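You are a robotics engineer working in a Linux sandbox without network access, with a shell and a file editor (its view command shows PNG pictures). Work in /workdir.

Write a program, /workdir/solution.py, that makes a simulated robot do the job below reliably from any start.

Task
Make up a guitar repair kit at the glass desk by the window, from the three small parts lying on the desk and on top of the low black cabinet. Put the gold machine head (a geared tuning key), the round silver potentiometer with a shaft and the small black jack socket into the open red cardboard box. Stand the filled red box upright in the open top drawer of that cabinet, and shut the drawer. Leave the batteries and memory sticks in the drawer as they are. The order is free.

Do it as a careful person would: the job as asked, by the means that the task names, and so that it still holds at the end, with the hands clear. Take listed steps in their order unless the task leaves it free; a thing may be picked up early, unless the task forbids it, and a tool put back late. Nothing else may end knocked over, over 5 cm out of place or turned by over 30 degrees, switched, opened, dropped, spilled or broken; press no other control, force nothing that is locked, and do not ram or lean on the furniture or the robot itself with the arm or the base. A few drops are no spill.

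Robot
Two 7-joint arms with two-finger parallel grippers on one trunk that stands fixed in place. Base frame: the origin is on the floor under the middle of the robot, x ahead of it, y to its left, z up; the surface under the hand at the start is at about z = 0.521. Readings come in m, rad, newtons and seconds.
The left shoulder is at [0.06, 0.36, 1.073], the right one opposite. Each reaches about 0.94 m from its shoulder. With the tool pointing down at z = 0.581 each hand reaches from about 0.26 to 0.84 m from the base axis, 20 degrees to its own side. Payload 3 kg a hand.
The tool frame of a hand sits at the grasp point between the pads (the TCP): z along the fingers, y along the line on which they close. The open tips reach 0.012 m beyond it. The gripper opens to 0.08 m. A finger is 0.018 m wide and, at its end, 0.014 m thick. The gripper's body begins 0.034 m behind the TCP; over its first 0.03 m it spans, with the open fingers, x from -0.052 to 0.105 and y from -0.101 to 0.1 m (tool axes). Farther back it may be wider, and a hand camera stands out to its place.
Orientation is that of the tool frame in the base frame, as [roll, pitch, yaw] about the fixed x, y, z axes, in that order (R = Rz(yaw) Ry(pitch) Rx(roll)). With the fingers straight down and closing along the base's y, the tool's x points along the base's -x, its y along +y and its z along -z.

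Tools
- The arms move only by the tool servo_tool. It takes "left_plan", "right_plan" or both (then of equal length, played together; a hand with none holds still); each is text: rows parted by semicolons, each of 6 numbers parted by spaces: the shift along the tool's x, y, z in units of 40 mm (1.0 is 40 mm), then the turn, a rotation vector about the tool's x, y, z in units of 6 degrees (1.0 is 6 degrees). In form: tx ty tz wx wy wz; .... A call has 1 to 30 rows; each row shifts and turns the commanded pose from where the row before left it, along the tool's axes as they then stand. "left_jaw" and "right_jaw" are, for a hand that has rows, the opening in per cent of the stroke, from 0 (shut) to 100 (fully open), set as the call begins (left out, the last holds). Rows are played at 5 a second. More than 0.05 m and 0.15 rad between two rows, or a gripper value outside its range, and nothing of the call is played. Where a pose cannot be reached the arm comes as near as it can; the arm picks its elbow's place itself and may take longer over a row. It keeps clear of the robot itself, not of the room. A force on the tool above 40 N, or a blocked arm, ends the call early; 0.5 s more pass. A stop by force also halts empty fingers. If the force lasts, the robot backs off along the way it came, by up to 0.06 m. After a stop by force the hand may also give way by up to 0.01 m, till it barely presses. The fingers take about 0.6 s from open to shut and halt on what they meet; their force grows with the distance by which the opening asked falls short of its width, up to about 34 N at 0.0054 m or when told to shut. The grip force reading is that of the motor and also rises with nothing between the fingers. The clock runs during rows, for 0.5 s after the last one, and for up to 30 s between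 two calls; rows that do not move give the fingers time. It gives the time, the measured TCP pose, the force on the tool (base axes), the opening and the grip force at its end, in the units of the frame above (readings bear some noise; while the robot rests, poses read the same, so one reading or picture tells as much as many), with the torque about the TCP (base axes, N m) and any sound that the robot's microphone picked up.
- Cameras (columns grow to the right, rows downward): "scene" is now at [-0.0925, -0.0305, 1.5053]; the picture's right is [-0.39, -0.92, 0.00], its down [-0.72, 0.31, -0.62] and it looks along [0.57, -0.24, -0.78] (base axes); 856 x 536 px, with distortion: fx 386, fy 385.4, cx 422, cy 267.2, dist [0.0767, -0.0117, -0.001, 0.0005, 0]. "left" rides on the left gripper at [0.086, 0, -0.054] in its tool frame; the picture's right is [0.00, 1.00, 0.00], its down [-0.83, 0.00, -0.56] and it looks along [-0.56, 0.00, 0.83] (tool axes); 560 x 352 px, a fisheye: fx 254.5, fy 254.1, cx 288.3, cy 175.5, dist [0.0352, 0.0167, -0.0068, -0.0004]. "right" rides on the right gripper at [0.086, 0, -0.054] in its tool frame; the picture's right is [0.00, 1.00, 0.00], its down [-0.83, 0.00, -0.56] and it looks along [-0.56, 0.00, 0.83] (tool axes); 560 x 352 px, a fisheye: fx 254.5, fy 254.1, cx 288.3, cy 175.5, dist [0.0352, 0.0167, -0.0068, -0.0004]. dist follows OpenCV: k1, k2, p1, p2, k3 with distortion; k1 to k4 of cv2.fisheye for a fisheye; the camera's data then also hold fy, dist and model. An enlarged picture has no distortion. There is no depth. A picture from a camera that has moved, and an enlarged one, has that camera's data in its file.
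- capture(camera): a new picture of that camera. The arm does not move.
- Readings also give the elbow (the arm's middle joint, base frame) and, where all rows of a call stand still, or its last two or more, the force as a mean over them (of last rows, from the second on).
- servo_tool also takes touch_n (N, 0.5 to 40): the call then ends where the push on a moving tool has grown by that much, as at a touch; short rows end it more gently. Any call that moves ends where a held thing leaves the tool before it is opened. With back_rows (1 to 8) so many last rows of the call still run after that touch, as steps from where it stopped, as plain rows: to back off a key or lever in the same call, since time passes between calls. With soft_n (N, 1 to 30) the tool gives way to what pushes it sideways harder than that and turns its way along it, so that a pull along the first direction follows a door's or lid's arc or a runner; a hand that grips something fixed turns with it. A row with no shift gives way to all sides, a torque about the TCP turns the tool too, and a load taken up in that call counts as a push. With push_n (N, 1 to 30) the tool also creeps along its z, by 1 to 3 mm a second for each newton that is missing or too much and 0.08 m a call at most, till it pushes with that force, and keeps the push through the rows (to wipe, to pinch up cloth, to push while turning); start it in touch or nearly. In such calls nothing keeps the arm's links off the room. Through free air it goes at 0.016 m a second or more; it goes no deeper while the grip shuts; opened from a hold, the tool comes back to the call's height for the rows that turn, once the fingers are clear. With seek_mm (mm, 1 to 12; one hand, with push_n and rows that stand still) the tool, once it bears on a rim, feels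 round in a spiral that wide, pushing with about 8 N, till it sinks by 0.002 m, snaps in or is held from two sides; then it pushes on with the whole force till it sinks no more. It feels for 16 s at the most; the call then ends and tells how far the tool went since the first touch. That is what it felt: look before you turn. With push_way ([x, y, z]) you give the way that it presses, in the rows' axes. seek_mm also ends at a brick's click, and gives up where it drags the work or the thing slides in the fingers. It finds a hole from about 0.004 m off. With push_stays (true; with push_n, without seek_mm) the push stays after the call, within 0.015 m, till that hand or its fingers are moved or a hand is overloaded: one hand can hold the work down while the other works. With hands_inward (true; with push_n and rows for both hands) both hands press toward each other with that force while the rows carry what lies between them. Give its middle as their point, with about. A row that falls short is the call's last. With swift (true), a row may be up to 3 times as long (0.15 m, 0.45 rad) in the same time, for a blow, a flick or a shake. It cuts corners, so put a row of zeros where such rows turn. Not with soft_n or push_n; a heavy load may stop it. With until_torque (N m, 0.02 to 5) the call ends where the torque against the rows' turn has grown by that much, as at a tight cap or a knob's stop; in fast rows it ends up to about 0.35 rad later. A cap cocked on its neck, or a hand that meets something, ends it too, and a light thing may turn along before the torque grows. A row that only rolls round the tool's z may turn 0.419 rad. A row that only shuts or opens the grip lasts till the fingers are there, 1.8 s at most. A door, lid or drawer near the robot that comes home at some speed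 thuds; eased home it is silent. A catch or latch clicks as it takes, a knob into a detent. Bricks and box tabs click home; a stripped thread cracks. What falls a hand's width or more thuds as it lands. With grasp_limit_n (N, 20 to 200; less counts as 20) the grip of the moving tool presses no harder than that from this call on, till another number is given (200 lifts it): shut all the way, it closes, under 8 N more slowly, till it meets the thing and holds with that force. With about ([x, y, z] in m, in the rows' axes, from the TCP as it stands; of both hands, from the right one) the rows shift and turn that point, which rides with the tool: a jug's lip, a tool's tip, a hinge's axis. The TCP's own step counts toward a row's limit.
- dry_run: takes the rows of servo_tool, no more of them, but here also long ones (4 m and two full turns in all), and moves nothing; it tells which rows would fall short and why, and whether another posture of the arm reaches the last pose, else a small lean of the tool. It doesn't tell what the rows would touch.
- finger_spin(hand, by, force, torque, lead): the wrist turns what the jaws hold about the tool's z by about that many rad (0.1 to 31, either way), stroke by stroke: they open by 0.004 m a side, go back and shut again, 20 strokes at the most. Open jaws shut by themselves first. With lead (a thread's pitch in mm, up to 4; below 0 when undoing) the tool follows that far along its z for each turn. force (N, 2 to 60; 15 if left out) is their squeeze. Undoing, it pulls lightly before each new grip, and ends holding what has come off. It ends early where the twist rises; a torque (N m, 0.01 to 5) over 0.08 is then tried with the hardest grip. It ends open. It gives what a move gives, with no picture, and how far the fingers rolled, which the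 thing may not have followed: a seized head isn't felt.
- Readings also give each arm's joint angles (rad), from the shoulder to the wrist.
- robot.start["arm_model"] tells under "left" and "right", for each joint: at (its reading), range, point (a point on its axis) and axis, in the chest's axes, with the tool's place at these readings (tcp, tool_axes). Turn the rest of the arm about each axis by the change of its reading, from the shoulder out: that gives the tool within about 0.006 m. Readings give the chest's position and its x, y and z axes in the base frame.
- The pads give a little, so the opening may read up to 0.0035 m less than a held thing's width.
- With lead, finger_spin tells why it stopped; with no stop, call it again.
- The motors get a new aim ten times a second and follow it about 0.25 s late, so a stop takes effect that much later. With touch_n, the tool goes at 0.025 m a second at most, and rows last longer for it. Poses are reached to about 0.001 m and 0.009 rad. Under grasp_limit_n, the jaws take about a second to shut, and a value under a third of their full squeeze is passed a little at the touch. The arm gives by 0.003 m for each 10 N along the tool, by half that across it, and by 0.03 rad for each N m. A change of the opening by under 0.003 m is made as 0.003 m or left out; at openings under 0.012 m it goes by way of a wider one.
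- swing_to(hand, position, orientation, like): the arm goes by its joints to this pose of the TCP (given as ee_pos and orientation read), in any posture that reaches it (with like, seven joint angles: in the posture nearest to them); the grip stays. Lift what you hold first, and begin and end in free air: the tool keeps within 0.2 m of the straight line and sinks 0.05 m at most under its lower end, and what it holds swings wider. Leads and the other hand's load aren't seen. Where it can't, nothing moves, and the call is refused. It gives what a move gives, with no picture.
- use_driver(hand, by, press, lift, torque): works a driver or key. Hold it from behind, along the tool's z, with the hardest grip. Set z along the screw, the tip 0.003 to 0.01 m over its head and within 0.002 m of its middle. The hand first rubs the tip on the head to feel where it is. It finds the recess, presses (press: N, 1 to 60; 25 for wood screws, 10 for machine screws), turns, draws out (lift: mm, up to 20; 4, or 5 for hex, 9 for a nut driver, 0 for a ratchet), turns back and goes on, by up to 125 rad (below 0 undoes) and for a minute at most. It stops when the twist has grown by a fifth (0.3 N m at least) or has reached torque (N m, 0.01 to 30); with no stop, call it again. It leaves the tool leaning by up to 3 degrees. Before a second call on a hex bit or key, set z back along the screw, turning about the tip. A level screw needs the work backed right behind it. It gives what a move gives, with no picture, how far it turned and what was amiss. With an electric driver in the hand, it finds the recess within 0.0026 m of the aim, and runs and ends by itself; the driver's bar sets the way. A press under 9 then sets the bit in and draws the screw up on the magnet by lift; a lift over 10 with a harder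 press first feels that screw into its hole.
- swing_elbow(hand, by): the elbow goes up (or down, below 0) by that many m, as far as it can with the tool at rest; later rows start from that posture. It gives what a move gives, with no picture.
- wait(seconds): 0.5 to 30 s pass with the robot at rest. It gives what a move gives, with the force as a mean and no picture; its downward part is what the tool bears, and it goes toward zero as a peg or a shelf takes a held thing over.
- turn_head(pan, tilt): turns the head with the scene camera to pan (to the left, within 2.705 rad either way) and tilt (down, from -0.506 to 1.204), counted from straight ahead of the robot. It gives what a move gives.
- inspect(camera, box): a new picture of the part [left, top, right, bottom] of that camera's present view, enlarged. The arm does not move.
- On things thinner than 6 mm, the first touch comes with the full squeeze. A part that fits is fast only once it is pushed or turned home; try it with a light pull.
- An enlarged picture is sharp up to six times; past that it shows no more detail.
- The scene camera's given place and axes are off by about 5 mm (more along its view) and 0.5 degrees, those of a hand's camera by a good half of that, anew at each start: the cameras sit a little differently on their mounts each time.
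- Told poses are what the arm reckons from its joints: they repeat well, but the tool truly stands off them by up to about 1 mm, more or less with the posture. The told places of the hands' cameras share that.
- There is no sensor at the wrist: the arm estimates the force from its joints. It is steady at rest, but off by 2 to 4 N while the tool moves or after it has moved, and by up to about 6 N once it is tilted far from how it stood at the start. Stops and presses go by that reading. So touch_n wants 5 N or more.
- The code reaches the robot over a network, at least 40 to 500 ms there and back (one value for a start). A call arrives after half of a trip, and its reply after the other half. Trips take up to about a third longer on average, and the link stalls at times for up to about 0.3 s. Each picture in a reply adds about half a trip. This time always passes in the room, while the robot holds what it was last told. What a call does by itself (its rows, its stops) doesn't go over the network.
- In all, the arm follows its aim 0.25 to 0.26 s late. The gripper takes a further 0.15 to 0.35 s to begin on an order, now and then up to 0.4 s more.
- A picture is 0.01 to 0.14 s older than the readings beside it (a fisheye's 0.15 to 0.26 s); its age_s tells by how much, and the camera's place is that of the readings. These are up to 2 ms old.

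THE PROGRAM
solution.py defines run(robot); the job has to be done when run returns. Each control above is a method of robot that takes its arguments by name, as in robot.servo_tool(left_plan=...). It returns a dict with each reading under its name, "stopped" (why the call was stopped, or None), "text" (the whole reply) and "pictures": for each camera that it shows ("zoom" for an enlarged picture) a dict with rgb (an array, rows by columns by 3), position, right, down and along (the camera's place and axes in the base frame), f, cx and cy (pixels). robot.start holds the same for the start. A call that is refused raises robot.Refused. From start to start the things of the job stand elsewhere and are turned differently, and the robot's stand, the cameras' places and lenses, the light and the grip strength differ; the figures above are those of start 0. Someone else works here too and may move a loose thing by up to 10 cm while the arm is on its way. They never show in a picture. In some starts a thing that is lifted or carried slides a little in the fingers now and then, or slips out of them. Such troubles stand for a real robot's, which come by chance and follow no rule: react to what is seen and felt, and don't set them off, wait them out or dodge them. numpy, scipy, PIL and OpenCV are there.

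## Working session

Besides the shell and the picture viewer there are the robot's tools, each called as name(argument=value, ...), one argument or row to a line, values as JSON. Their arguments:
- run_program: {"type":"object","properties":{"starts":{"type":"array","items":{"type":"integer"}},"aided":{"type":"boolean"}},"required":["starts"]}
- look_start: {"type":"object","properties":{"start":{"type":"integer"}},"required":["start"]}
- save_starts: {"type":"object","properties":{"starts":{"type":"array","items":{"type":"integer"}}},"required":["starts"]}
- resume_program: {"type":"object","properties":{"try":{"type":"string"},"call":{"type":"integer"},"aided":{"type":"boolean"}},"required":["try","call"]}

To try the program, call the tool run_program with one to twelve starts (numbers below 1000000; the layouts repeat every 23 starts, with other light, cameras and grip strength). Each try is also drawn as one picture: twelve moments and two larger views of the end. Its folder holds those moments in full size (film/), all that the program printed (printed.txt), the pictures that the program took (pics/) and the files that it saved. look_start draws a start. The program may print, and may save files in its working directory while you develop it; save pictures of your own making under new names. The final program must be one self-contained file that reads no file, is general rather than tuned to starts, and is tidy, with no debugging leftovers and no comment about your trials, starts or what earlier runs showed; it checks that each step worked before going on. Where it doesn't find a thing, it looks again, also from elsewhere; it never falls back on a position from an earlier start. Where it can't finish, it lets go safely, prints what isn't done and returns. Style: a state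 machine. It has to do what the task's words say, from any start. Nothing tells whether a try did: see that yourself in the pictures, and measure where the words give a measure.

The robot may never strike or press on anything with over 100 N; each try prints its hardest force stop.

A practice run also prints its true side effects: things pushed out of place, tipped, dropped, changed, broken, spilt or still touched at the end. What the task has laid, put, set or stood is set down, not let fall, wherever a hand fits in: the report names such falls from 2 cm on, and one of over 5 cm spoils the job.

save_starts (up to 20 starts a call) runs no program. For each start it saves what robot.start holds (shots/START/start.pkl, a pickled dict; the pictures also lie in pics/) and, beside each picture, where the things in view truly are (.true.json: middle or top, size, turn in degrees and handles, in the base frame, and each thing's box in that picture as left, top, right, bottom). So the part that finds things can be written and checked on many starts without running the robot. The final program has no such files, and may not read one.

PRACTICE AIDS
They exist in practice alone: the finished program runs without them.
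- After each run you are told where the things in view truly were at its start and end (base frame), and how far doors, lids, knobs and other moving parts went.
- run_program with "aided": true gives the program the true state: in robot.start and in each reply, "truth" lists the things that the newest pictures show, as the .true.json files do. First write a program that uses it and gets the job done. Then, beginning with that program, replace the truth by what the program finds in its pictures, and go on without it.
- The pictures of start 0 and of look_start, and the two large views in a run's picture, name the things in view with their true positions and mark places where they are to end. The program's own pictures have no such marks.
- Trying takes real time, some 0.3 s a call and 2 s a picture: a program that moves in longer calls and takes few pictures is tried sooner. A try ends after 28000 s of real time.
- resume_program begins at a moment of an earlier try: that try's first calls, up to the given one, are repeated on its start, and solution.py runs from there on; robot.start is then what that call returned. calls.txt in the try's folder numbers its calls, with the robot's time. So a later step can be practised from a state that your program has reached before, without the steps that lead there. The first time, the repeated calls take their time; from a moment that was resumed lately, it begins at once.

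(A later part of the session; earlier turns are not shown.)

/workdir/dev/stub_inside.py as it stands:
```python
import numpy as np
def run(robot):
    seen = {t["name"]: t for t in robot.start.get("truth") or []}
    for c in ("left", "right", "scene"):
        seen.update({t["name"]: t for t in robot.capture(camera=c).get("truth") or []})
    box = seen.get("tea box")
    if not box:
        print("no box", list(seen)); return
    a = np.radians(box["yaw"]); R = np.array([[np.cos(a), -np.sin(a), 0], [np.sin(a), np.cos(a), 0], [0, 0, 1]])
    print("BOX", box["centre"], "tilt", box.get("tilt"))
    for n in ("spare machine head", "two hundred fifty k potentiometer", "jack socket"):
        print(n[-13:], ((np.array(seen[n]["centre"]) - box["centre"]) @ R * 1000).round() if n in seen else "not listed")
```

```bash
cd /workdir; cat dev/src/80_job*
```

```text
# ---------------------------------------------------------------- the job

MOST_STEPS, MOST_SETBACKS, MOST_STAGINGS, MOST_FALSE_LEADS, MOST_RETAKES, MOST_RAKINGS = 100, 20, 8, 6, 3, 5


class Job:
    """The state machine: each state does one step, checks it, and returns the next state."""

    def __init__(self, robot):
        self.machine = Machine(robot)
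        self.hands = self.machine.hands
        self.room = None
        self.box, self.parts = Thing(BOX), [Thing(shape) for shape in PARTS]
        self.things = [self.box, *self.parts]
        self.hand = self.part = None
        self.goals = None  # where the box is to be staged
        self.inside = []   # where along the box the packed parts lie
        self.stagings = self.setbacks = 0
        self.stowed = self.shut = False

    def run(self):
        state = self.survey
        for _ in range(MOST_STEPS):
            try:
                state = state()
            except (Setback, self.machine.robot.Refused) as trouble:
                print(f"{state.__name__}: {trouble}")
                self.setbacks += 1
                state = self.recover if self.setbacks < MOST_SETBACKS else None
            if state is None:
                break
        self.finish()

    # ---- states

    def survey(self):
        """Find the furniture; if the first pictures leave doubt, turn the head for more."""
        views = [self.machine.unveiled(picture) for picture in self.machine.robot.start["pictures"].values()]
        room = Room(views)
        pan = self.machine.now["head pan, tilt"][0]
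        for offsets in ((-0.4, 0.4), (-1.0, 1.0)):
            if room.lead < 1.2:
                views += [self.machine.turn_head(pan + offset, 0.85) for offset in offsets]
                room = Room(views)
        if room.lead < 0.4:
            print("The desk and the cabinet were not found.")
            return None
        self.room = room
        return self.search

    def search(self):
        """Look for what is missing: where it last was, all over with the head, then with the hands."""
        tried = []
        for thing in self.missing():
            for look in range(3):
                if thing.trace is not None and thing.pose is None:
                    thing.lose(tumbled=look == 2)
                    self.scan_by_hand(thing.trace, tried)
        for by_hand in (False, True, True):
            for spot in self.tiles_by_promise():
                if self.missing():
                    self.scan_by_hand(spot, tried) if by_hand else self.scan_by_head(spot)
            for thing in self.missing():
                if thing.maybe_packed:
                    print(f"The {thing.name} is seen nowhere outside the box, and is taken to be in it.")
                    thing.packed = True
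                elif thing.guess and len(thing.empty_spots) < MOST_FALSE_LEADS:
                    thing.found_at(thing.guess.pose)
                else:
                    thing.lose(tumbled=by_hand)
        for thing in self.missing():
            print(f"The {thing.name} was not found.")
            thing.given_up = True
        return self.choose

    def choose(self):
        """Decide on the next step, and on the hand for it.

        The porter takes the box to the drawer; fillers can put a part into the box where it now stands.
        If the porter is no filler, its own parts are deferred until the box stands in the drawer.
        """
        box = self.box
        if self.missing():
            return self.check_spill if box.dropped and box in self.missing() else self.search
        if box.given_up:
            return None
        loose = [part for part in self.parts if part.pose is not None and not part.given_up]
        self.stowed = self.in_drawer(box.pose)
        if self.stowed and not loose:
            return self.restand_box if box.dropped else self.shut_drawer
        scenery, places = self.scenery(box), self.drawer_places()
        porters = [hand for hand in self.nearest_hands(self.room.frame[:3, 3])
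                   if serves(hand, places[:6], GRIPPING, scenery).any()]
        if not porters:
            raise Setback("no hand reaches into the drawer")
        ready = [hand for hand in porters if self.box_grip(hand, places, scenery)]
        fillers = [hand for hand in self.hands if serves(hand, box.pose[None], FILLING, scenery)[0]]
        porter = (ready or porters)[0]
        deferred = None if porter in fillers else porter
        tasks = sorted(((part, self.taker(part, fillers)) for part in loose),
                       key=lambda task: (task[1] is deferred, len(task[0].failed_grips) // 2, task[1] is porter))
        stranded = [(part, hand) for part, hand in tasks if part.out_of_reach and part.rakings < MOST_RAKINGS]
        if stranded:
            self.part, self.hand = stranded[0]
            return self.rake_part
        if not tasks or (ready and not self.stowed and all(hand is deferred for _, hand in tasks)):
            self.hand = porter
            return self.stow_box if ready else self.restage([(porter, GRIPPING)], tasks)
        self.part, self.hand = tasks[0]
        needs = [(self.hand, FILLING), (porter, GRIPPING), (tasks[-1][1], FILLING)]
        if self.hand not in fillers:
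            return self.restage(needs, tasks)
        in_the_way = intrusion(self.hand, self.part, box.pose[None])[0] > 0.02
        if (not ready and self.stagings == 0) or (in_the_way and self.stagings <= len(self.part.failed_grips)):
            return self.restage(needs, tasks, otherwise=self.pick_part)
        return self.pick_part

    def restage(self, needs, tasks, otherwise=None):
        """Pick places for the box that serve as many of the needs as can be, and the hand that takes it there."""
        self.stagings += 1
        handover = [[(needs[0][0], GRIPPING)]] * (otherwise is None)
        for wanted in ([needs[:n] for n in range(len(needs), 0, -1)] + handover) * (self.stagings <= MOST_STAGINGS):
            if self.assign_staging(self.staging_places(wanted, tasks)):
                return self.stage_box
        if otherwise is None:
            (tasks[0][0] if tasks else self.box).given_up = True
            raise Setback("there is no place for the box that the hands can work at")
        return otherwise

    def stage_box(self):
        """Stand the box at one of the places chosen for it."""
        self.move_box(self.hand, self.goals)
        return self.choose

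    def pick_part(self):
        """Measure the part from close by and grip it."""
        hand, part = self.hand, self.part

        def plan():
            grips = (part_grip(hand, part, self.obstacles(hand, part, margin=margin)) for margin in (0.012, 0.004))
            return next(filter(None, grips), None)

        grip = self.hover_over(hand, part, plan)
        self.take(hand, part, grip)
        part.maybe_packed = False
        awkward = grip.sweep or grip.span > EASY_SPAN or (grip.bite < FIRM_BITE and hand.shortfall(grip.pose) > -0.01)
        return self.draw_nearer if awkward and part.retakes < MOST_RETAKES else self.put_part

    def draw_nearer(self):
        """Bring a part that could only be taken awkwardly to a nearer and freer place, to take it anew."""
        hand, part = self.hand, self.part
        part.retakes += 1
        slews, lengths = grid(np.linspace(-1.6, 1.6, 9), [0.07, 0.04]).T
        shifts = lengths[:, None] * (turn(UP, slews) @ unit((hand.shoulder - part.spot) * [1, 1, 0]))
        raised, obstacles = shifted(hand.pose, 0.003 * UP), self.obstacles(hand, margin=0.004)
        goals, spots = shifted(raised, shifts), part.spot + shifts
        q, reached = hand.solve(goals, hand.joints)
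        room = clearance(hand.balls(q, PALM), obstacles)
        usable = reached & (room > 0) & (self.room.inset(spots, part.spot[2]) > 0.04)
        if not usable.any():
            return self.put_part
        ring = as_balls(turn(UP, np.arange(24) * np.pi / 12) @ [0.11, 0, 0.04])
        freedom = (clearance(carried(pose(p=spots), ring)[..., None, :], obstacles) > 0).mean(1)
        worth = np.minimum(room, 0.03) + 0.1 * freedom - np.maximum(hand.shortfall(goals), -0.06)
        goal = goals[np.where(usable, worth, -1).argmax()]
        hand.follow(np.r_[raised[None], between(raised, goal, 0.004)], touch_n=10)
        self.set_down(hand, shifted(hand.pose, -0.003 * UP), hand.opening + 0.02)
        return self.choose

    def rake_part(self):
        """Sweep a part that the fingers can't reach nearer with the box, which may first have to be turned for it."""
        hand, part, box = self.hand, self.part, self.box
        part.rakings += 1
        scenery = self.scenery(box)
        stroke = rake_stroke(hand, part, self.room, self.scenery(part, box, margin=0.004))
        if stroke and rake_grip(hand, box.pose, stroke, scenery):
            self.take(hand, box, self.hover_over(hand, box, lambda: rake_grip(hand, box.pose, stroke, scenery)))
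            self.lift(hand)
            self.sweep(hand, part, self.carry(hand, [stroke]))
            self.stand_box(hand, np.r_[box.pose[None], self.staging_places([(hand, RAKING)], [(part, hand)])])
        elif stroke:
            places = self.staging_places([(hand, RAKING)], [(part, hand)])
            if self.assign_staging(places[[rake_grip(hand, T, stroke, scenery) is not None for T in places]]):
                return self.stage_box
        part.out_of_reach = False
        return self.choose

    def put_part(self):
        """Carry the part over the box, lower it in and let go."""
        hand, part, box = self.hand, self.part, self.box
        self.lift(hand)
        avoid = list(self.inside)
        for _ in range(6):
            self.carry(hand, drops(hand, box.pose, avoid, self.obstacles(hand, box)))
            self.measure(box, hand)
            ways = drops(hand, box.pose, avoid, self.obstacles(hand, box))
            way = next((way for way in ways if self.is_at(hand, way.hover)), None)
            if way is None:
                continue
            self.haul(hand, between(hand.pose, way.hover, 0.005))
            hand.way_out = way.hover
            hand.move(way.pose, 0.005, touch_n=6)
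            self.check_load(hand)
            x, _, z = self.in_box(hand.pose @ hand.load.seat, part.shape.middle)
            if max(z, self.in_box(hand.pose)[2]) < BOX_HEIGHT - 0.005:
                self.let_go(hand, way.opening)
                return self.check_box
            avoid.append(x)
            self.haul(hand, between(hand.pose, way.hover, 0.01))
            hand.way_out = None
        raise Setback(f"the {part.name} does not go into the box")

    def check_box(self):
        """The part is packed only if the box is seen to stand round the place where it was let go."""
        part = self.part
        part.pose, part.packed, part.maybe_packed = None, False, True
        self.measure(self.box, self.hand)
        part.packed = bool((np.abs(self.in_box(pose(p=part.trace))[:2]) < RIM).all())
        return self.choose

    def stow_box(self):
        """Stand the box in the free front part of the drawer."""
        self.move_box(self.hand, self.drawer_places())
        return self.choose

    def check_spill(self):
        """Find the box after a fall, and have the parts that were in it looked for outside it."""
        self.search()
        for part in self.parts:
            if part.packed:
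                part.packed, part.maybe_packed, part.trace = False, True, self.box.spot
                part.lose(tumbled=True)
        return self.choose

    def restand_box(self):
        """Take a box that fell into the drawer again, if a hand fits round it, and stand it in its place."""
        self.box.retakes += 1
        if self.box.retakes <= MOST_RETAKES and self.assign_staging(self.drawer_places()):
            return self.stage_box
        return self.shut_drawer

    def shut_drawer(self):
        """Push the drawer's front above the handle with shut fingers, and ease it home."""
        room = self.room
        for hand in self.nearest_hands(apply(room.frame, [-0.15, 0, FRONT_Z])):
            push = drawer_push(hand, room, self.scenery(self.box, drawer=False))
            if push:
                break
        else:
            raise Setback("no hand can push the drawer")
        way, home = push
        inward = room.frame[:3, 0]
        self.clear_for(hand)
        hand.set_jaws(0)
        hand.travel(way.posture, self.obstacles(hand))
        hand.way_out = way.hover
        hand.move(way.pose, 0.01, touch_n=8)
        if gap(hand.pose, way.pose) > 0.006:
            room.opening += 0.02
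            raise Setback("the fingers met something in front of the drawer")
        stopped = (hand.move(shifted(home, -0.02 * inward), 0.005, touch_n=22)
                   or hand.move(shifted(home, 0.015 * inward), 0.001, touch_n=15))
        short = (home - hand.pose)[:3, 3] @ inward
        hand.way_out = None
        hand.move(shifted(hand.pose, -0.03 * inward), 0.01)
        hand.move(shifted(hand.pose, 0.12 * UP - 0.05 * inward))
        room.opening = max(short, 0)
        views = self.view_cabinet(hand)
        if views:
            room.opening = room.measure_drawer(views, felt=room.opening)
        if not stopped or short > 0.012 or room.opening > 0.025:
            raise Setback(f"the drawer is still about {max(short, room.opening):.3f} m open")
        self.shut = True
        return None

    def recover(self):
        """Set down what is held, and draw the hands back."""
        for hand in self.hands:
            if hand.holds():
                self.put_back(hand)
            elif hand.way_out is not None:
                self.let_go(hand, hand.opening)
        return self.shut_drawer if self.stowed and self.room.opening < 0.2 else self.choose

    def finish(self):
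        """Leave the hands empty and clear, and tell what is not done."""
        try:
            if self.room:
                self.recover()
                self.park(*self.hands)
        except (Setback, self.machine.robot.Refused) as trouble:
            print(f"finish: {trouble}")
        undone = [f"the {part.name} is not known to be in the box" for part in self.parts if not part.packed]
        undone += ["the box fell and was not set down again"] * self.box.dropped
        undone += ["the box is not in the drawer"] * (not self.stowed) + ["the drawer is not shut"] * (not self.shut)
        print("Not done: " + "; ".join(undone) + "." if undone else "The kit is in the drawer and the drawer is shut.")

    # ---- looking

    def missing(self):
        return [thing for thing in self.things if thing.pose is None and not thing.packed and not thing.given_up]

    def placed(self):
        return [thing for thing in self.things if thing.pose is not None]

    def tiles_by_promise(self):
        """The tiles, first those near where a missing thing last was and those near the robot."""
        hints = [thing.trace for thing in self.missing() if thing.trace is not None]
< truncated lines 309-398 >
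...rom_elsewhere():
                views.append(self.close_up(thing, hand))
            best, least = self.match(thing, views, thing.spot, thing.leeway), LIKELY
        else:
            best, least = self.look_at(thing, hand), LIKELY if thing is self.box else (LIKELY + SURE) / 2
            while best.score <= SURE and from_elsewhere():
                best = max(best, self.look_at(thing, hand), key=score_of)
        if best.score < least:
            thing.empty_spots.append(thing.spot)
            thing.lose(tumbled=False)
            raise Setback(f"the {thing.name} is not where it was")
        thing.confirmed_at(best.pose)

    def view_cabinet(self, hand):
        """Measure anew where the cabinet stands; gives the views taken."""
        room = self.room
        if not self.move_to_see(hand, apply(room.frame, [-0.03, 0, FRONT_Z]), 0.28, []):
            return []
        self.machine.act("wait", seconds=0.5)
        views = [self.machine.capture(hand.name)]
        room.refine(views, 0.008)
        return views

    # ---- places and obstacles

    def scenery(self, *without, drawer=True, margin=0.012):
        """Everything that an arm must keep clear of, but for the other arm and the given things."""
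        held = [hand.load.thing for hand in self.hands if hand.load]
        things = [thing.obstacle() for thing in self.placed() if thing not in (*without, *held)]
        bases = [capsule(hand.shoulder - 0.4 * UP, hand.shoulder - 0.13 * UP, 0.075) for hand in self.hands]
        return (grown(self.room.fixtures(), margin) + self.room.furniture() + self.room.drawer() * drawer
                + grown(things, 0.6 * margin) + PLATFORM + bases)

    def obstacles(self, hand, *without, **options):
        other = self.other(hand)
        return self.scenery(*without, **options) + other.skeleton(other.joints)

    def other(self, hand):
        return self.hands[hand is self.hands[0]]

    def nearest_hands(self, spot):
        return sorted(self.hands, key=lambda hand: np.linalg.norm(spot - hand.shoulder))

    def taker(self, part, fillers):
        """The hand for a part: one that reaches both it and the box with ease, or else the nearer one."""
        hands = self.nearest_hands(part.spot)
        easy = [hand for hand in hands if hand in fillers and np.linalg.norm(part.spot - hand.shoulder) < 0.85]
        return easy[0] if easy and not part.failed_grips else hands[0]

    def box_grip(self, hand, goals, obstacles):
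        """The best grip on the box with which the hand can also stand it at one of the goals."""
        grips = box_grips(hand, self.box.pose, box_holds(), obstacles)
        return next((grip for grip in grips[:6] + grips[6::12]
                     if set_downs(hand, np.linalg.inv(grip.pose) @ self.box.pose, goals, obstacles)), None)

    def assign_staging(self, goals):
        """Choose the hand that is to take the box to one of the goals, and tell whether there is one."""
        for hand in self.nearest_hands(self.box.spot):
            if len(goals) and self.box_grip(hand, goals, self.scenery(self.box)):
                self.hand, self.goals = hand, goals
                return True
        return False

    def drawer_places(self):
        """Poses of the box in the free front part of the drawer, the neatest first."""
        x, y, headings = grid([0, 0.025, -0.025], [0, 0.03, -0.03], np.radians([0, 180, 90, 270, 45, 135, 225, 315])).T
        places = self.room.frame @ level(headings, np.c_[x + 0.15 - self.room.opening, y, np.full_like(x, DRAWER_Z)])
        return places[[self.in_drawer(T, 0.02) for T in places]]

    def in_box(self, T, point=(0, 0, 0)):
        return apply(np.linalg.inv(self.box.pose) @ T, point)

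    def in_drawer(self, T, margin=-0.005):
        return bool(abs(T[2, 3] - DRAWER_Z) < 0.01 and self.room.inset(apply(T, BOX.corners), DRAWER_Z).min() > margin)

    def staging_places(self, needs, tasks):
        """Free poses for the box on the desk that serve all these needs, the easiest for the hands first."""
        x, y, headings = grid(np.arange(-0.07, 0.2, 0.03), np.arange(0.29, 0.9, 0.04), np.arange(6) * np.pi / 6).T
        places = self.room.frame @ level(headings, np.c_[x, y, np.full_like(x, DESK_Z)])
        others = self.room.fixtures() + [part.obstacle() for part in self.parts if part.pose is not None]
        outline = apply(places, BOX.points[::8])
        free = (self.room.inset(outline, DESK_Z).min(1) > 0.02) & (clearance(as_balls(outline), others) > 0.05)
        for hand, approaches in needs:
            free &= (hand.shortfall(places[:, None] @ approaches) < -0.015).any(1)
        places = places[free]
        strain = np.max([np.linalg.norm(places[:, :3, 3] - hand.shoulder, axis=1) for hand, _ in needs], 0)
        cost = np.maximum(strain, 0.68) + 0.1 * np.linalg.norm(places[:, :3, 3] - self.box.spot, axis=1)
        places = places[np.argsort(cost + sum(2 * intrusion(hand, part, places) for part, hand in tasks))[:30]]
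        for hand, approaches in needs:
            places = places[serves(hand, places, approaches, self.scenery(self.box))]
        return np.stack([places, places @ END_FOR_END], 1).reshape(-1, 4, 4)

    # ---- moving

    def park(self, *hands):
        """Fold the arms away to their own sides."""
        for hand in hands:
            poses = hand.round_shoulder(hand.side * np.radians([50, 40, 60, 30, 70, 20]), 0.38, 0.03)
            q, room = hand.workable(poses[:, None], hand.bulk(), self.scenery())
            if hand.effort(q).min() > 0.1:
                hand.travel(q[np.minimum(room, 0.05).argmax()], self.obstacles(hand))

    def clear_for(self, hand):
        self.park(self.other(hand))

    @staticmethod
    def is_at(hand, T):
        return gap(hand.pose, T) < 0.025 and swivel(hand.pose, T) < 0.3 and hand.track([T], hand.joints) is not None

    def hover_over(self, hand, thing, plan):
        """Go over a thing and look, until the grip planned from the last good look starts where the hand is."""
        self.clear_for(hand)
        grip = plan()
        if grip:
            self.approach(hand, thing, grip)
        if grip or self.move_to_see(hand, thing.spot, 0.2, []):
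            self.measure(thing, hand)
            for _ in range(3):
                grip, spot = plan(), thing.spot
                if grip is None:
                    break
                if self.is_at(hand, grip.hover):
                    return grip
                self.approach(hand, thing, grip)
                sighting = self.look_at(thing, hand)
                if sighting.score > SURE:
                    thing.found_at(sighting.pose)
                hover, down = shifted(np.array([grip.hover, grip.pose]), thing.spot - spot)
                if gap(down, grip.pose) < 0.007 and hand.shortfall(down) < 0:
                    return replace(grip, hover=hover, pose=down)
        thing.failed_grips.append(hand.pose)
        thing.out_of_reach = np.linalg.norm(thing.spot - hand.shoulder) > 0.93
        thing.given_up = len(thing.failed_grips) > 4
        raise Setback(f"the {hand.name} hand has no grip on the {thing.name}")

    def approach(self, hand, thing, grip):
        hand.set_jaws(grip.opening)
        try:
            hand.travel(grip.posture, self.obstacles(hand))
        except Setback:
            thing.failed_grips.append(grip.pose)
            raise

    def take(self, hand, thing, grip):
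        """Go down round a thing and shut the jaws; on the box only so far at first that a miss can't tip it."""
        hand.move(grip.hover, 0.01, **{f"{hand.name}_jaw": 100 * grip.opening / JAW_STROKE})
        hand.way_out = grip.hover
        hand.move(grip.pose, 0.005, touch_n=8)
        if gap(hand.pose, grip.pose) > 0.004:
            self.let_be(hand, thing, grip, "met something above")
        for opening, force in ((grip.width - 0.011, 25), (0, 25)) if thing is self.box else ((0, 200),):
            hand.set_jaws(opening, grasp_limit_n=force)
            if hand.opening < 0.002:
                thing.empty_spots.append(thing.spot)
            if hand.opening < 0.002 or abs(hand.opening - grip.width) > 0.006:
                self.let_be(hand, thing, grip, "missed")
        hand.load = Load(thing, grip, hand.pose, hand.opening)

    @staticmethod
    def let_be(hand, thing, grip, why):
        hand.set_jaws(grip.opening)
        thing.lose(tumbled=bool(thing.failed_grips) or thing.pose[2, 2] < 0.99)
        thing.failed_grips.append(grip.pose)
        raise Setback(f"the fingers {why} the {thing.name}")

    def check_load(self, hand):
        """If the load has gone, note where it may have landed."""
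        if hand.load and not hand.holds():
            thing, T = hand.load.thing, hand.pose @ hand.load.seat
            if thing is not self.box and self.box.pose is not None:
                thing.maybe_packed = bool((np.abs(self.in_box(T, thing.shape.middle)[:2]) < np.add(RIM, 0.03)).all())
            if thing is self.box:
                hand.way_out = shifted(hand.pose, 0.05 * UP)
            self.note_release(hand)
            fall = apply(T, thing.shape.corners)[:, 2].min() - thing.spot[2]
            thing.lose(tumbled=fall > 0.035)
            raise Setback(f"the {thing.name} slipped from the fingers about {fall:.2f} m above the surface")

    def note_release(self, hand):
        """A load that leaves the hand comes to lie under it; one let go below the box's rim is packed."""
        thing, T = hand.load.thing, hand.pose @ hand.load.seat
        thing.dropped, hand.load = not hand.holds(), None
        lowest = apply(T, thing.shape.corners)[:, 2].min()
        thing.confirmed_at(shifted(T, (self.room.under(T[:3, 3])[2] - lowest) * UP))
        if thing is not self.box and self.box.pose is not None:
            middle = self.in_box(T, thing.shape.middle)
            if (np.abs(middle) < (*RIM, BOX_HEIGHT)).all():
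                self.inside.append(middle[0])
                thing.packed, thing.pose = True, None

    def lift(self, hand):
        self.haul(hand, between(hand.pose, shifted(hand.pose, CARRY_GAP * UP), 0.005))
        hand.way_out = None

    def haul(self, hand, poses):
        stopped = hand.follow(poses)
        self.check_load(hand)
        if stopped or gap(hand.pose, poses[-1]) > 0.01:
            raise Setback(f"the {hand.load.thing.name} did not get there: {stopped or 'the arm fell short'}")

    def carry(self, hand, ways):
        """Take the load to the start of the first of these ways that it can be carried to.

        The box narrows toward its rim, so the opening tells if it has slid. That is checked while it can
        still be set down.
        """
        load = hand.load
        for way in ways[:8]:
            for line in self.room.lanes(hand.pose, way.hover):
                poses = hand.carriage(hand.joints, line, hand.bulk(), self.obstacles(hand), load.thing is self.box)
                if poses is None:
                    continue
                leaving = next((i for i, T in enumerate(poses) if self.landing(hand, T) is None), None)
                if load.thing is self.box and leaving is not None:
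                    self.haul(hand, poses[:max(leaving, 1)])
                    if hand.opening < load.width - 0.0025 and load.thing.retakes < MOST_RETAKES:
                        load.thing.retakes += 1
                        raise Setback("the red box has slid in the fingers")
                self.haul(hand, poses[leaving if load.thing is self.box else 0:])
                return way
        load.thing.failed_grips.append(load.grip.pose)
        raise Setback(f"there is no way to carry the {load.thing.name}")

    def landing(self, hand, T):
        """The tool pose just below T at which the load stands freely on a surface, or None."""
        points = apply(T, hand.load.balls[:, :3])
        height = self.room.under(points.mean(0))[2]
        drop = points[:, 2].min() - height
        free = clearance(as_balls(points - (drop - 0.005) * UP), self.scenery()) > 0
        borne = drop < 0.03 and self.room.inset(points, height).min() > 0.005
        return shifted(T, -drop * UP) if free and borne else None

    def move_box(self, hand, goals):
        """Take the box across its width and stand it at one of the goals."""
        box = self.box
        self.take(hand, box, self.hover_over(hand, box, lambda: self.box_grip(hand, goals, self.obstacles(hand, box))))
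        self.lift(hand)
        self.stand_box(hand, goals)

    def stand_box(self, hand, goals):
        way = self.carry(hand, set_downs(hand, hand.load.seat, goals, self.obstacles(hand)))
        self.set_down(hand, way.pose, JAW_STROKE)
        self.measure(self.box, hand)
        if self.in_drawer(self.box.pose):
            self.view_cabinet(hand)

    def sweep(self, hand, part, stroke):
        """Feel for the surface with the box, make the stroke just above it, and swing back."""
        hand.move(shifted(stroke.pose, -0.01 * UP), 0.003, touch_n=6)
        self.check_load(hand)
        stops = shifted(np.r_[stroke.pose[None], stroke.onward], ((hand.pose - stroke.pose)[2, 3] + RAKE_GAP) * UP)
        hand.follow(through([hand.pose, *stops], 0.004, 0.03), touch_n=10)
        shift = apply(hand.pose @ np.linalg.inv(stops[1]), part.spot) - part.spot
        part.confirmed_at(shifted(part.pose, shift * [1, 1, 0]))
        part.failed_grips = part.failed_grips[:-1]
        self.haul(hand, between(hand.pose, stroke.hover, 0.008, 0.06))

    def set_down(self, hand, T, opening):
        """Lower the load, very slowly at the last, until it stands with the tool at about pose T; then let go."""
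        hand.way_out = shifted(backed(T, 0.04), 0.05 * UP)
        if not hand.move(shifted(T, 0.003 * UP), 0.003, touch_n=6):
            hand.move(shifted(T, -0.008 * UP), 0.0007, touch_n=6)
        self.check_load(hand)
        self.let_go(hand, opening)

    def put_back(self, hand):
        """Set the load down where it is if there is room, or else where it was taken."""
        grip = hand.load.grip
        if hand.way_out is not None and gap(hand.pose, grip.pose) > 0.05:
            hand.move(hand.way_out, 0.01)
        hand.way_out = None
        try:
            if self.landing(hand, hand.pose) is None and gap(hand.pose, grip.pose) > 0.03:
                self.carry(hand, [replace(grip, hover=shifted(grip.pose, CARRY_GAP * UP))])
        except Setback as trouble:
            print(f"put_back: {trouble}")
        if hand.load:
            lowest = apply(hand.pose, hand.load.balls[:, :3])[:, 2].min()
            self.set_down(hand, shifted(hand.pose, (self.room.under(hand.pose[:3, 3])[2] - lowest) * UP), grip.opening)

    def let_go(self, hand, opening):
        """Open the jaws and leave by the way out."""
        if hand.load:
            self.note_release(hand)
        hand.set_jaws(opening)
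        way_out, hand.way_out = hand.way_out, None
        hand.move(way_out, 0.012)


def run(robot):
    Job(robot).run()
```

```bash
cd /workdir; cp dev/stub_inside.py solution.py; for s in 186 187 188 189 190 191 192 193 194 195; do echo "== $s: $(cat runs/057_start$s/printed.txt | tr '\n' '|')"; done
```

```text
== 186: pick_part: the fingers missed the potentiometer|The kit is in the drawer and the drawer is shut.|
== 187: The kit is in the drawer and the drawer is shut.|
== 188: pick_part: the fingers missed the potentiometer|The kit is in the drawer and the drawer is shut.|
== 189: The kit is in the drawer and the drawer is shut.|
== 190: The kit is in the drawer and the drawer is shut.|
== 191: The kit is in the drawer and the drawer is shut.|
== 192: put_part: the machine head slipped from the fingers about 0.04 m above the surface|The kit is in the drawer and the drawer is shut.|
== 193: The kit is in the drawer and the drawer is shut.|
== 194: The kit is in the drawer and the drawer is shut.|
== 195: pick_part: the fingers missed the potentiometer|The kit is in the drawer and the drawer is shut.|
```

resume_program(
  try="057_start186",
  call=135,
  aided=true,
)

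```text
start 186: the program ran to its end; ended at 282 s after 3 calls; force stops 0; side effects: none; picture: runs/058_start186/film.png
truly, at the start (base frame, m): spare machine head middle [0.878, -0.257, 0.708], turned -10.0 degrees; tea box middle [0.836, 0.089, 0.789], turned -50.0 degrees; two hundred fifty k potentiometer middle [0.879, 0.366, 0.765], turned 67.0 degrees; jack socket middle [0.849, 0.262, 0.758], turned 162.0 degrees; vcab top [0.729, -0.338, 0.521], turned -90.0 degrees; vase cabinet top drawer middle [0.67, -0.338, 0.563], slid to 0.3 (shut 0.0, open 0.328); desk lamp arm middle [1.063, 0.189, 1.136], turned to -0.0 degrees (shut -25.0, open 20.0)
truly, at the end (base frame, m): spare machine head middle [0.658, -0.343, 0.554], turned -97.0 degrees; tea box middle [0.661, -0.34, 0.56], turned 179.0 degrees; vase cabinet top drawer middle [0.67, -0.338, 0.563], slid to 0.3 (shut 0.0, open 0.328); vase cabinet lock middle [0.51, -0.473, 0.555], turned to 0.0 degrees (shut 0.0, open 90.0); memory stick middle [0.881, -0.318, 0.525], turned -92.0 degrees; memory stick middle [0.882, -0.294, 0.525], turned -91.0 degrees; memory stick middle [0.88, -0.27, 0.525], turned -92.0 degrees; nine volt battery middle [0.9, -0.392, 0.543], turned -82.0 degrees; memory stick middle [0.88, -0.246, 0.525], turned -89.0 degrees; nine volt battery middle [0.899, -0.426, 0.543], turned -89.0 degrees; vase cabinet middle drawer middle [0.967, -0.338, 0.368], slid to 0.0 (shut 0.0, open 0.328)
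truly, parts that move: vase cabinet top drawer slides from 0 (shut) to 328 (open) mm: 300 at the start, 300 to 300 on the way, 300 at the end; desk lamp arm turns from -25 (shut) to 20 (open) degrees: -0 at the start, -0 to -0 on the way, -0 at the end; desk lamp switch turns from -7 (shut) to 7 (open) degrees: 7 at the start, 7 to 7 on the way, 7 at the end; outer tower top drawer slides from 0 (shut) to 296 (open) mm: 0 at the start, 0 to 0 on the way, 0 at the end; inner tower top drawer slides from 0 (shut) to 296 (open) mm: 0 at the start, 0 to 0 on the way, 0 at the end; printer paper cassette slides from 0 (shut) to 268 (open) mm: 0 at the start, 0 to 0 on the way, 0 at the end; vase cabinet lock turns from 0 (shut) to 90 (open) degrees: -0 at the start, -0 to -0 on the way, 0 at the end; vase cabinet middle drawer slides from 0 (shut) to 328 (open) mm: 0 at the start, 0 to 0 on the way, 0 at the end
BOX [0.661, -0.34, 0.56] tilt 0
 machine head [ 3.  3. -6.]
potentiometer [-28.   1. -21.]
jack socket [ 17.   1. -28.]
```

resume_program(
  try="057_start187",
  call=140,
  aided=true,
)

```text
start 187: the program ran to its end; ended at 262 s after 3 calls; force stops 0; side effects: none; picture: runs/059_start187/film.png
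truly, at the start (base frame, m): spare machine head middle [0.794, -0.431, 0.708], turned 180.0 degrees; tea box middle [0.71, -0.109, 0.789], turned -107.0 degrees; two hundred fifty k potentiometer middle [0.578, 0.347, 0.765], turned 89.0 degrees; jack socket middle [0.835, 0.331, 0.758], turned 144.0 degrees; vcab top [0.579, -0.438, 0.521], turned -90.0 degrees; vase cabinet top drawer middle [0.52, -0.438, 0.563], slid to 0.3 (shut 0.0, open 0.328)
truly, at the end (base frame, m): spare machine head middle [0.52, -0.439, 0.554], turned 100.0 degrees; tea box middle [0.52, -0.437, 0.56], turned 180.0 degrees; vase cabinet top drawer middle [0.52, -0.438, 0.563], slid to 0.3 (shut 0.0, open 0.328); vase cabinet lock middle [0.36, -0.573, 0.555], turned to 0.0 degrees (shut 0.0, open 90.0); memory stick middle [0.731, -0.418, 0.525], turned -92.0 degrees; memory stick middle [0.733, -0.394, 0.525], turned -91.0 degrees; memory stick middle [0.73, -0.37, 0.525], turned -92.0 degrees; nine volt battery middle [0.75, -0.492, 0.543], turned -82.0 degrees; memory stick middle [0.731, -0.346, 0.525], turned -89.0 degrees; nine volt battery middle [0.749, -0.526, 0.543], turned -89.0 degrees; vase cabinet middle drawer middle [0.817, -0.438, 0.368], slid to 0.0 (shut 0.0, open 0.328); computer mouse middle [0.305, 0.725, 0.675], turned 20.0 degrees
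truly, parts that move: vase cabinet top drawer slides from 0 (shut) to 328 (open) mm: 300 at the start, 300 to 300 on the way, 300 at the end; printer power button slides from 0 (shut) to 2 (open) mm: -0 at the start, -0 to -0 on the way, -0 at the end; desk lamp switch turns from -7 (shut) to 7 (open) degrees: 7 at the start, 7 to 7 on the way, 7 at the end; desk lamp arm turns from -25 (shut) to 20 (open) degrees: -0 at the start, -0 to -0 on the way, -0 at the end; outer tower top drawer slides from 0 (shut) to 296 (open) mm: 0 at the start, 0 to 0 on the way, 0 at the end; inner tower top drawer slides from 0 (shut) to 296 (open) mm: 0 at the start, 0 to 0 on the way, 0 at the end; vase cabinet middle drawer slides from 0 (shut) to 328 (open) mm: 0 at the start, 0 to 0 on the way, 0 at the end; vase cabinet lock turns from 0 (shut) to 90 (open) degrees: -0 at the start, -0 to -0 on the way, 0 at the end
BOX [0.52, -0.437, 0.56] tilt 0
 machine head [-0.  2. -6.]
potentiometer [ 30.   3. -21.]
jack socket [ -9.  -2. -28.]
```

resume_program(
  try="057_start188",
  call=122,
  aided=true,
)

```text
start 188: the program ran to its end; ended at 254 s after 3 calls; force stops 0; side effects: none; picture: runs/060_start188/film.png
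truly, at the start (base frame, m): spare machine head middle [0.779, -0.347, 0.708], turned -7.0 degrees; tea box middle [0.59, 0.207, 0.789], turned 155.0 degrees; two hundred fifty k potentiometer middle [0.774, 0.143, 0.765], turned 85.0 degrees; jack socket middle [0.697, 0.289, 0.758], turned -39.0 degrees; vcab top [0.579, -0.388, 0.521], turned -90.0 degrees; vase cabinet top drawer middle [0.52, -0.388, 0.563], slid to 0.3 (shut 0.0, open 0.328)
truly, at the end (base frame, m): spare machine head middle [0.525, -0.391, 0.558], turned 76.0 degrees; tea box middle [0.515, -0.389, 0.56], turned 180.0 degrees; vase cabinet top drawer middle [0.52, -0.388, 0.563], slid to 0.3 (shut 0.0, open 0.328); vase cabinet lock middle [0.36, -0.523, 0.555], turned to 0.0 degrees (shut 0.0, open 90.0); memory stick middle [0.731, -0.368, 0.525], turned -92.0 degrees; memory stick middle [0.733, -0.344, 0.525], turned -91.0 degrees; memory stick middle [0.73, -0.32, 0.525], turned -92.0 degrees; nine volt battery middle [0.75, -0.442, 0.543], turned -82.0 degrees; memory stick middle [0.73, -0.296, 0.525], turned -89.0 degrees; nine volt battery middle [0.749, -0.476, 0.543], turned -89.0 degrees; vase cabinet middle drawer middle [0.817, -0.388, 0.368], slid to 0.0 (shut 0.0, open 0.328); computer mouse middle [0.305, 0.775, 0.675], turned 20.0 degrees
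truly, parts that move: vase cabinet top drawer slides from 0 (shut) to 328 (open) mm: 300 at the start, 300 to 300 on the way, 300 at the end; printer power button slides from 0 (shut) to 2 (open) mm: -0 at the start, -0 to -0 on the way, -0 at the end; desk lamp switch turns from -7 (shut) to 7 (open) degrees: 7 at the start, 7 to 7 on the way, 7 at the end; inner tower top drawer slides from 0 (shut) to 296 (open) mm: 0 at the start, 0 to 0 on the way, 0 at the end; outer tower top drawer slides from 0 (shut) to 296 (open) mm: 0 at the start, 0 to 0 on the way, 0 at the end; vase cabinet middle drawer slides from 0 (shut) to 328 (open) mm: 0 at the start, 0 to 0 on the way, 0 at the end; vase cabinet lock turns from 0 (shut) to 90 (open) degrees: -0 at the start, -0 to -0 on the way, 0 at the end
BOX [0.515, -0.389, 0.56] tilt 0
 machine head [-10.   2.  -2.]
potentiometer [ 22.  -2. -21.]
jack socket [-12.   2. -28.]
```

resume_program(
  try="057_start189",
  call=122,
  aided=true,
)

```text
start 189: the program ran to its end; ended at 249 s after 3 calls; force stops 0; side effects: none; picture: runs/061_start189/film.png
truly, at the start (base frame, m): spare machine head middle [0.896, -0.646, 0.708], turned 130.0 degrees; tea box middle [0.565, -0.045, 0.789], turned 91.0 degrees; two hundred fifty k potentiometer middle [0.712, 0.16, 0.765], turned 123.0 degrees; jack socket middle [0.837, 0.12, 0.758], turned -78.0 degrees; vcab top [0.579, -0.488, 0.521], turned -90.0 degrees; vase cabinet top drawer middle [0.52, -0.488, 0.563], slid to 0.3 (shut 0.0, open 0.328); desk lamp arm middle [0.913, 0.039, 1.136], turned to -0.0 degrees (shut -25.0, open 20.0); desk lamp switch middle [0.871, -0.086, 0.791], turned to 7.0 degrees (shut -7.0, open 7.0);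 desk lamp middle [0.913, -0.086, 0.933], turned 0.0 degrees
truly, at the end (base frame, m): spare machine head middle [0.521, -0.493, 0.564], turned 104.0 degrees; tea box middle [0.515, -0.486, 0.56], turned 0.0 degrees; vcab top [0.579, -0.488, 0.521], turned -90.0 degrees; vase cabinet top drawer middle [0.52, -0.488, 0.563], slid to 0.2999 (shut 0.0, open 0.328); memory stick middle [0.732, -0.468, 0.525], turned -92.0 degrees; memory stick middle [0.733, -0.444, 0.525], turned -91.0 degrees; memory stick middle [0.73, -0.42, 0.525], turned -92.0 degrees; nine volt battery middle [0.75, -0.542, 0.543], turned -82.0 degrees; memory stick middle [0.731, -0.396, 0.525], turned -89.0 degrees; nine volt battery middle [0.749, -0.576, 0.543], turned -89.0 degrees; vase cabinet middle drawer middle [0.817, -0.488, 0.368], slid to 0.0 (shut 0.0, open 0.328); computer mouse middle [0.305, 0.675, 0.675], turned 20.0 degrees
truly, parts that move: vase cabinet top drawer slides from 0 (shut) to 328 (open) mm: 300 at the start, 299.9 to 300 on the way, 299.9 at the end; desk lamp arm turns from -25 (shut) to 20 (open) degrees: -0 at the start, -0 to -0 on the way, -0 at the end; desk lamp switch turns from -7 (shut) to 7 (open) degrees: 7 at the start, 7 to 7 on the way, 7 at the end; inner tower top drawer slides from 0 (shut) to 296 (open) mm: 0 at the start, 0 to 0 on the way, 0 at the end; outer tower top drawer slides from 0 (shut) to 296 (open) mm: 0 at the start, 0 to 0 on the way, 0 at the end; laminator heat knob turns from 0 (shut) to 270 (open) degrees: 0 at the start, 0 to 0 on the way, 0 at the end; vase cabinet middle drawer slides from 0 (shut) to 328 (open) mm: 0 at the start, 0 to 0 on the way, 0 at the end; printer paper cassette slides from 0 (shut) to 268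 (open) mm: 0 at the start, 0 to 0 on the way, 0 at the end
BOX [0.515, -0.486, 0.56] tilt 0
 machine head [ 6. -7.  4.]
potentiometer [ 27.  -1. -21.]
jack socket [-12.   4. -28.]
```

resume_program(
  try="057_start190",
  call=138,
  aided=true,
)

```text
start 190: the program ran to its end; ended at 312 s after 3 calls; force stops 0; side effects: none; picture: runs/062_start190/film.png
truly, at the start (base frame, m): spare machine head middle [0.834, -0.634, 0.708], turned 160.0 degrees; tea box middle [0.626, -0.192, 0.789], turned 127.0 degrees; two hundred fifty k potentiometer middle [0.555, 0.22, 0.765], turned -64.0 degrees; jack socket middle [0.772, 0.086, 0.758], turned -166.0 degrees; vcab top [0.579, -0.538, 0.521], turned -90.0 degrees; vase cabinet top drawer middle [0.52, -0.538, 0.563], slid to 0.3 (shut 0.0, open 0.328)
truly, at the end (base frame, m): spare machine head middle [0.532, -0.56, 0.542], turned 88.0 degrees; tea box middle [0.514, -0.54, 0.56], turned 178.0 degrees; vase cabinet top drawer middle [0.52, -0.538, 0.563], slid to 0.3 (shut 0.0, open 0.328); memory stick middle [0.731, -0.518, 0.525], turned -92.0 degrees; memory stick middle [0.732, -0.494, 0.525], turned -91.0 degrees; memory stick middle [0.73, -0.47, 0.525], turned -92.0 degrees; nine volt battery middle [0.75, -0.592, 0.543], turned -82.0 degrees; memory stick middle [0.73, -0.446, 0.525], turned -89.0 degrees; nine volt battery middle [0.749, -0.626, 0.543], turned -89.0 degrees; vase cabinet middle drawer middle [0.817, -0.538, 0.368], slid to 0.0 (shut 0.0, open 0.328); computer mouse middle [0.305, 0.625, 0.675], turned 20.0 degrees
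truly, parts that move: vase cabinet top drawer slides from 0 (shut) to 328 (open) mm: 300 at the start, 300 to 300 on the way, 300 at the end; desk lamp arm turns from -25 (shut) to 20 (open) degrees: -0 at the start, -0 to -0 on the way, -0 at the end; printer power button slides from 0 (shut) to 2 (open) mm: -0 at the start, -0 to -0 on the way, -0 at the end; desk lamp switch turns from -7 (shut) to 7 (open) degrees: 7 at the start, 7 to 7 on the way, 7 at the end; outer tower top drawer slides from 0 (shut) to 296 (open) mm: 0 at the start, 0 to 0 on the way, 0 at the end; inner tower top drawer slides from 0 (shut) to 296 (open) mm: 0 at the start, 0 to 0 on the way, 0 at the end; laminator heat knob turns from 0 (shut) to 270 (open) degrees: 0 at the start, 0 to 0 on the way, 0 at the end; vase cabinet middle drawer slides from 0 (shut) to 328 (open) mm: 0 at the start, 0 to 0 on the way, 0 at the end
BOX [0.514, -0.54, 0.56] tilt 0
 machine head [-19.  19. -18.]
potentiometer [-22.  -5. -21.]
jack socket [ 12.   0. -28.]
```

resume_program(
  try="057_start191",
  call=160,
  aided=true,
)

```text
start 191: the program ran to its end; ended at 316 s after 3 calls; force stops 0; side effects: none; picture: runs/063_start191/film.png
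truly, at the start (base frame, m): spare machine head middle [0.908, -0.389, 0.708], turned 136.0 degrees; tea box middle [0.698, 0.117, 0.789], turned -47.0 degrees; two hundred fifty k potentiometer middle [0.771, 0.319, 0.765], turned 57.0 degrees; jack socket middle [0.7, 0.269, 0.758], turned -153.0 degrees; vcab top [0.679, -0.388, 0.521], turned -90.0 degrees; vase cabinet top drawer middle [0.62, -0.388, 0.563], slid to 0.3 (shut 0.0, open 0.328); desk lamp arm middle [1.013, 0.139, 1.136], turned to -0.0 degrees (shut -25.0, open 20.0)
truly, at the end (base frame, m): spare machine head middle [0.618, -0.398, 0.546], turned 39.0 degrees; tea box middle [0.622, -0.387, 0.56], turned -180.0 degrees; vcab top [0.679, -0.388, 0.521], turned -90.0 degrees; vase cabinet top drawer middle [0.62, -0.388, 0.563], slid to 0.2999 (shut 0.0, open 0.328); vase cabinet lock middle [0.46, -0.523, 0.555], turned to 0.0 degrees (shut 0.0, open 90.0); memory stick middle [0.832, -0.368, 0.525], turned -92.0 degrees; memory stick middle [0.833, -0.344, 0.525], turned -91.0 degrees; memory stick middle [0.83, -0.32, 0.525], turned -92.0 degrees; nine volt battery middle [0.85, -0.442, 0.543], turned -82.0 degrees; memory stick middle [0.831, -0.296, 0.525], turned -89.0 degrees; nine volt battery middle [0.849, -0.476, 0.543], turned -89.0 degrees; vase cabinet middle drawer middle [0.917, -0.388, 0.368], slid to 0.0 (shut 0.0, open 0.328)
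truly, parts that move: vase cabinet top drawer slides from 0 (shut) to 328 (open) mm: 300 at the start, 299.9 to 300 on the way, 299.9 at the end; desk lamp arm turns from -25 (shut) to 20 (open) degrees: -0 at the start, -0 to -0 on the way, -0 at the end; printer power button slides from 0 (shut) to 2 (open) mm: -0 at the start, -0 to -0 on the way, -0 at the end; desk lamp switch turns from -7 (shut) to 7 (open) degrees: 7 at the start, 7 to 7 on the way, 7 at the end; inner tower top drawer slides from 0 (shut) to 296 (open) mm: 0 at the start, 0 to 0 on the way, 0 at the end; outer tower top drawer slides from 0 (shut) to 296 (open) mm: 0 at the start, 0 to 0 on the way, 0 at the end; vase cabinet lock turns from 0 (shut) to 90 (open) degrees: -0 at the start, -0 to -0 on the way, 0 at the end; printer paper cassette slides from 0 (shut) to 268 (open) mm: 0 at the start, 0 to 0 on the way, 0 at the end
BOX [0.622, -0.387, 0.56] tilt 0
 machine head [  4.  11. -14.]
potentiometer [ 27. -16. -21.]
jack socket [-17.  -2. -28.]
```

resume_program(
  try="057_start192",
  call=227,
  aided=true,
)

```text
start 192: the program ran to its end; ended at 458 s after 3 calls; force stops 0; side effects: none; picture: runs/064_start192/film.png
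truly, at the start (base frame, m): spare machine head middle [0.918, -0.311, 0.708], turned 13.0 degrees; tea box middle [0.819, 0.026, 0.789], turned -174.0 degrees; two hundred fifty k potentiometer middle [0.787, 0.197, 0.765], turned -44.0 degrees; jack socket middle [0.949, 0.284, 0.758], turned -156.0 degrees; vcab top [0.679, -0.388, 0.521], turned -90.0 degrees; vase cabinet top drawer middle [0.62, -0.388, 0.563], slid to 0.3 (shut 0.0, open 0.328); desk lamp arm middle [1.013, 0.139, 1.136], turned to -0.0 degrees (shut -25.0, open 20.0)
truly, at the end (base frame, m): tea box middle [0.608, -0.371, 0.56], turned -1.0 degrees; vcab top [0.679, -0.388, 0.521], turned -90.0 degrees; vase cabinet top drawer middle [0.62, -0.388, 0.563], slid to 0.3 (shut 0.0, open 0.328); vase cabinet lock middle [0.46, -0.523, 0.555], turned to 0.0 degrees (shut 0.0, open 90.0); memory stick middle [0.831, -0.368, 0.525], turned -92.0 degrees; memory stick middle [0.832, -0.344, 0.525], turned -91.0 degrees; memory stick middle [0.83, -0.32, 0.525], turned -92.0 degrees; memory stick middle [0.83, -0.296, 0.525], turned -89.0 degrees; nine volt battery middle [0.85, -0.442, 0.543], turned -82.0 degrees; nine volt battery middle [0.849, -0.476, 0.543], turned -89.0 degrees; vase cabinet middle drawer middle [0.917, -0.388, 0.368], slid to 0.0 (shut 0.0, open 0.328)
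truly, parts that move: vase cabinet top drawer slides from 0 (shut) to 328 (open) mm: 300 at the start, 300 to 300 on the way, 300 at the end; desk lamp arm turns from -25 (shut) to 20 (open) degrees: -0 at the start, -0 to -0 on the way, -0 at the end; printer power button slides from 0 (shut) to 2 (open) mm: -0 at the start, -0 to -0 on the way, -0 at the end; desk lamp switch turns from -7 (shut) to 7 (open) degrees: 7 at the start, 7 to 7 on the way, 7 at the end; outer tower top drawer slides from 0 (shut) to 296 (open) mm: 0 at the start, 0 to 0 on the way, 0 at the end; inner tower top drawer slides from 0 (shut) to 296 (open) mm: 0 at the start, 0 to 0 on the way, 0 at the end; vase cabinet lock turns from 0 (shut) to 90 (open) degrees: -0 at the start, -0 to -0 on the way, 0 at the end; vase cabinet middle drawer slides from 0 (shut) to 328 (open) mm: 0 at the start, 0 to 0 on the way, 0 at the end
BOX [0.608, -0.371, 0.56] tilt 0
 machine head [ -9.  -3. -19.]
potentiometer [ 25.  -2. -21.]
jack socket [-18.  -3. -28.]
```

resume_program(
  try="057_start193",
  call=176,
  aided=true,
)

```text
start 193: the program ran to its end; ended at 351 s after 3 calls; force stops 0; side effects: machinehead is still touched; picture: runs/065_start193/film.png
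truly, at the start (base frame, m): spare machine head middle [0.899, -0.235, 0.708], turned 154.0 degrees; tea box middle [0.736, 0.182, 0.789], turned -140.0 degrees; two hundred fifty k potentiometer middle [0.62, 0.257, 0.765], turned -162.0 degrees; jack socket middle [0.854, 0.29, 0.758], turned -75.0 degrees; vcab top [0.579, -0.388, 0.521], turned -90.0 degrees; vase cabinet top drawer middle [0.52, -0.388, 0.563], slid to 0.3 (shut 0.0, open 0.328); desk lamp arm middle [0.913, 0.139, 1.136], turned to -0.0 degrees (shut -25.0, open 20.0)
truly, at the end (base frame, m): spare machine head middle [0.519, -0.389, 0.646], turned 89.0 degrees; tea box middle [0.516, -0.388, 0.56], turned 0.0 degrees; vase cabinet top drawer middle [0.52, -0.388, 0.563], slid to 0.3 (shut 0.0, open 0.328); vase cabinet lock middle [0.36, -0.523, 0.555], turned to 0.0 degrees (shut 0.0, open 90.0); memory stick middle [0.731, -0.368, 0.525], turned -92.0 degrees; memory stick middle [0.733, -0.344, 0.525], turned -91.0 degrees; memory stick middle [0.73, -0.32, 0.525], turned -92.0 degrees; nine volt battery middle [0.75, -0.442, 0.543], turned -82.0 degrees; memory stick middle [0.73, -0.296, 0.525], turned -89.0 degrees; nine volt battery middle [0.749, -0.476, 0.543], turned -89.0 degrees; vase cabinet middle drawer middle [0.817, -0.388, 0.368], slid to 0.0 (shut 0.0, open 0.328); computer mouse middle [0.305, 0.775, 0.675], turned 20.0 degrees
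truly, parts that move: vase cabinet top drawer slides from 0 (shut) to 328 (open) mm: 300 at the start, 300 to 300 on the way, 300 at the end; desk lamp arm turns from -25 (shut) to 20 (open) degrees: -0 at the start, -0 to -0 on the way, -0 at the end; printer power button slides from 0 (shut) to 2 (open) mm: -0 at the start, -0 to -0 on the way, -0 at the end; monitor power button slides from 0 (shut) to 2 (open) mm: -0 at the start, -0 to -0 on the way, -0 at the end; inner tower top drawer slides from 0 (shut) to 296 (open) mm: 0 at the start, 0 to 0 on the way, 0 at the end; desk lamp switch turns from -7 (shut) to 7 (open) degrees: 7 at the start, 7 to 7 on the way, 7 at the end; outer tower top drawer slides from 0 (shut) to 296 (open) mm: 0 at the start, 0 to 0 on the way, 0 at the end; vase cabinet lock turns from 0 (shut) to 90 (open) degrees: -0 at the start, -0 to -0 on the way, 0 at the end
BOX [0.516, -0.388, 0.56] tilt 0
 machine head [ 3. -1. 86.]
potentiometer [-17.   3. -21.]
jack socket [ 24.  -4. -28.]
```

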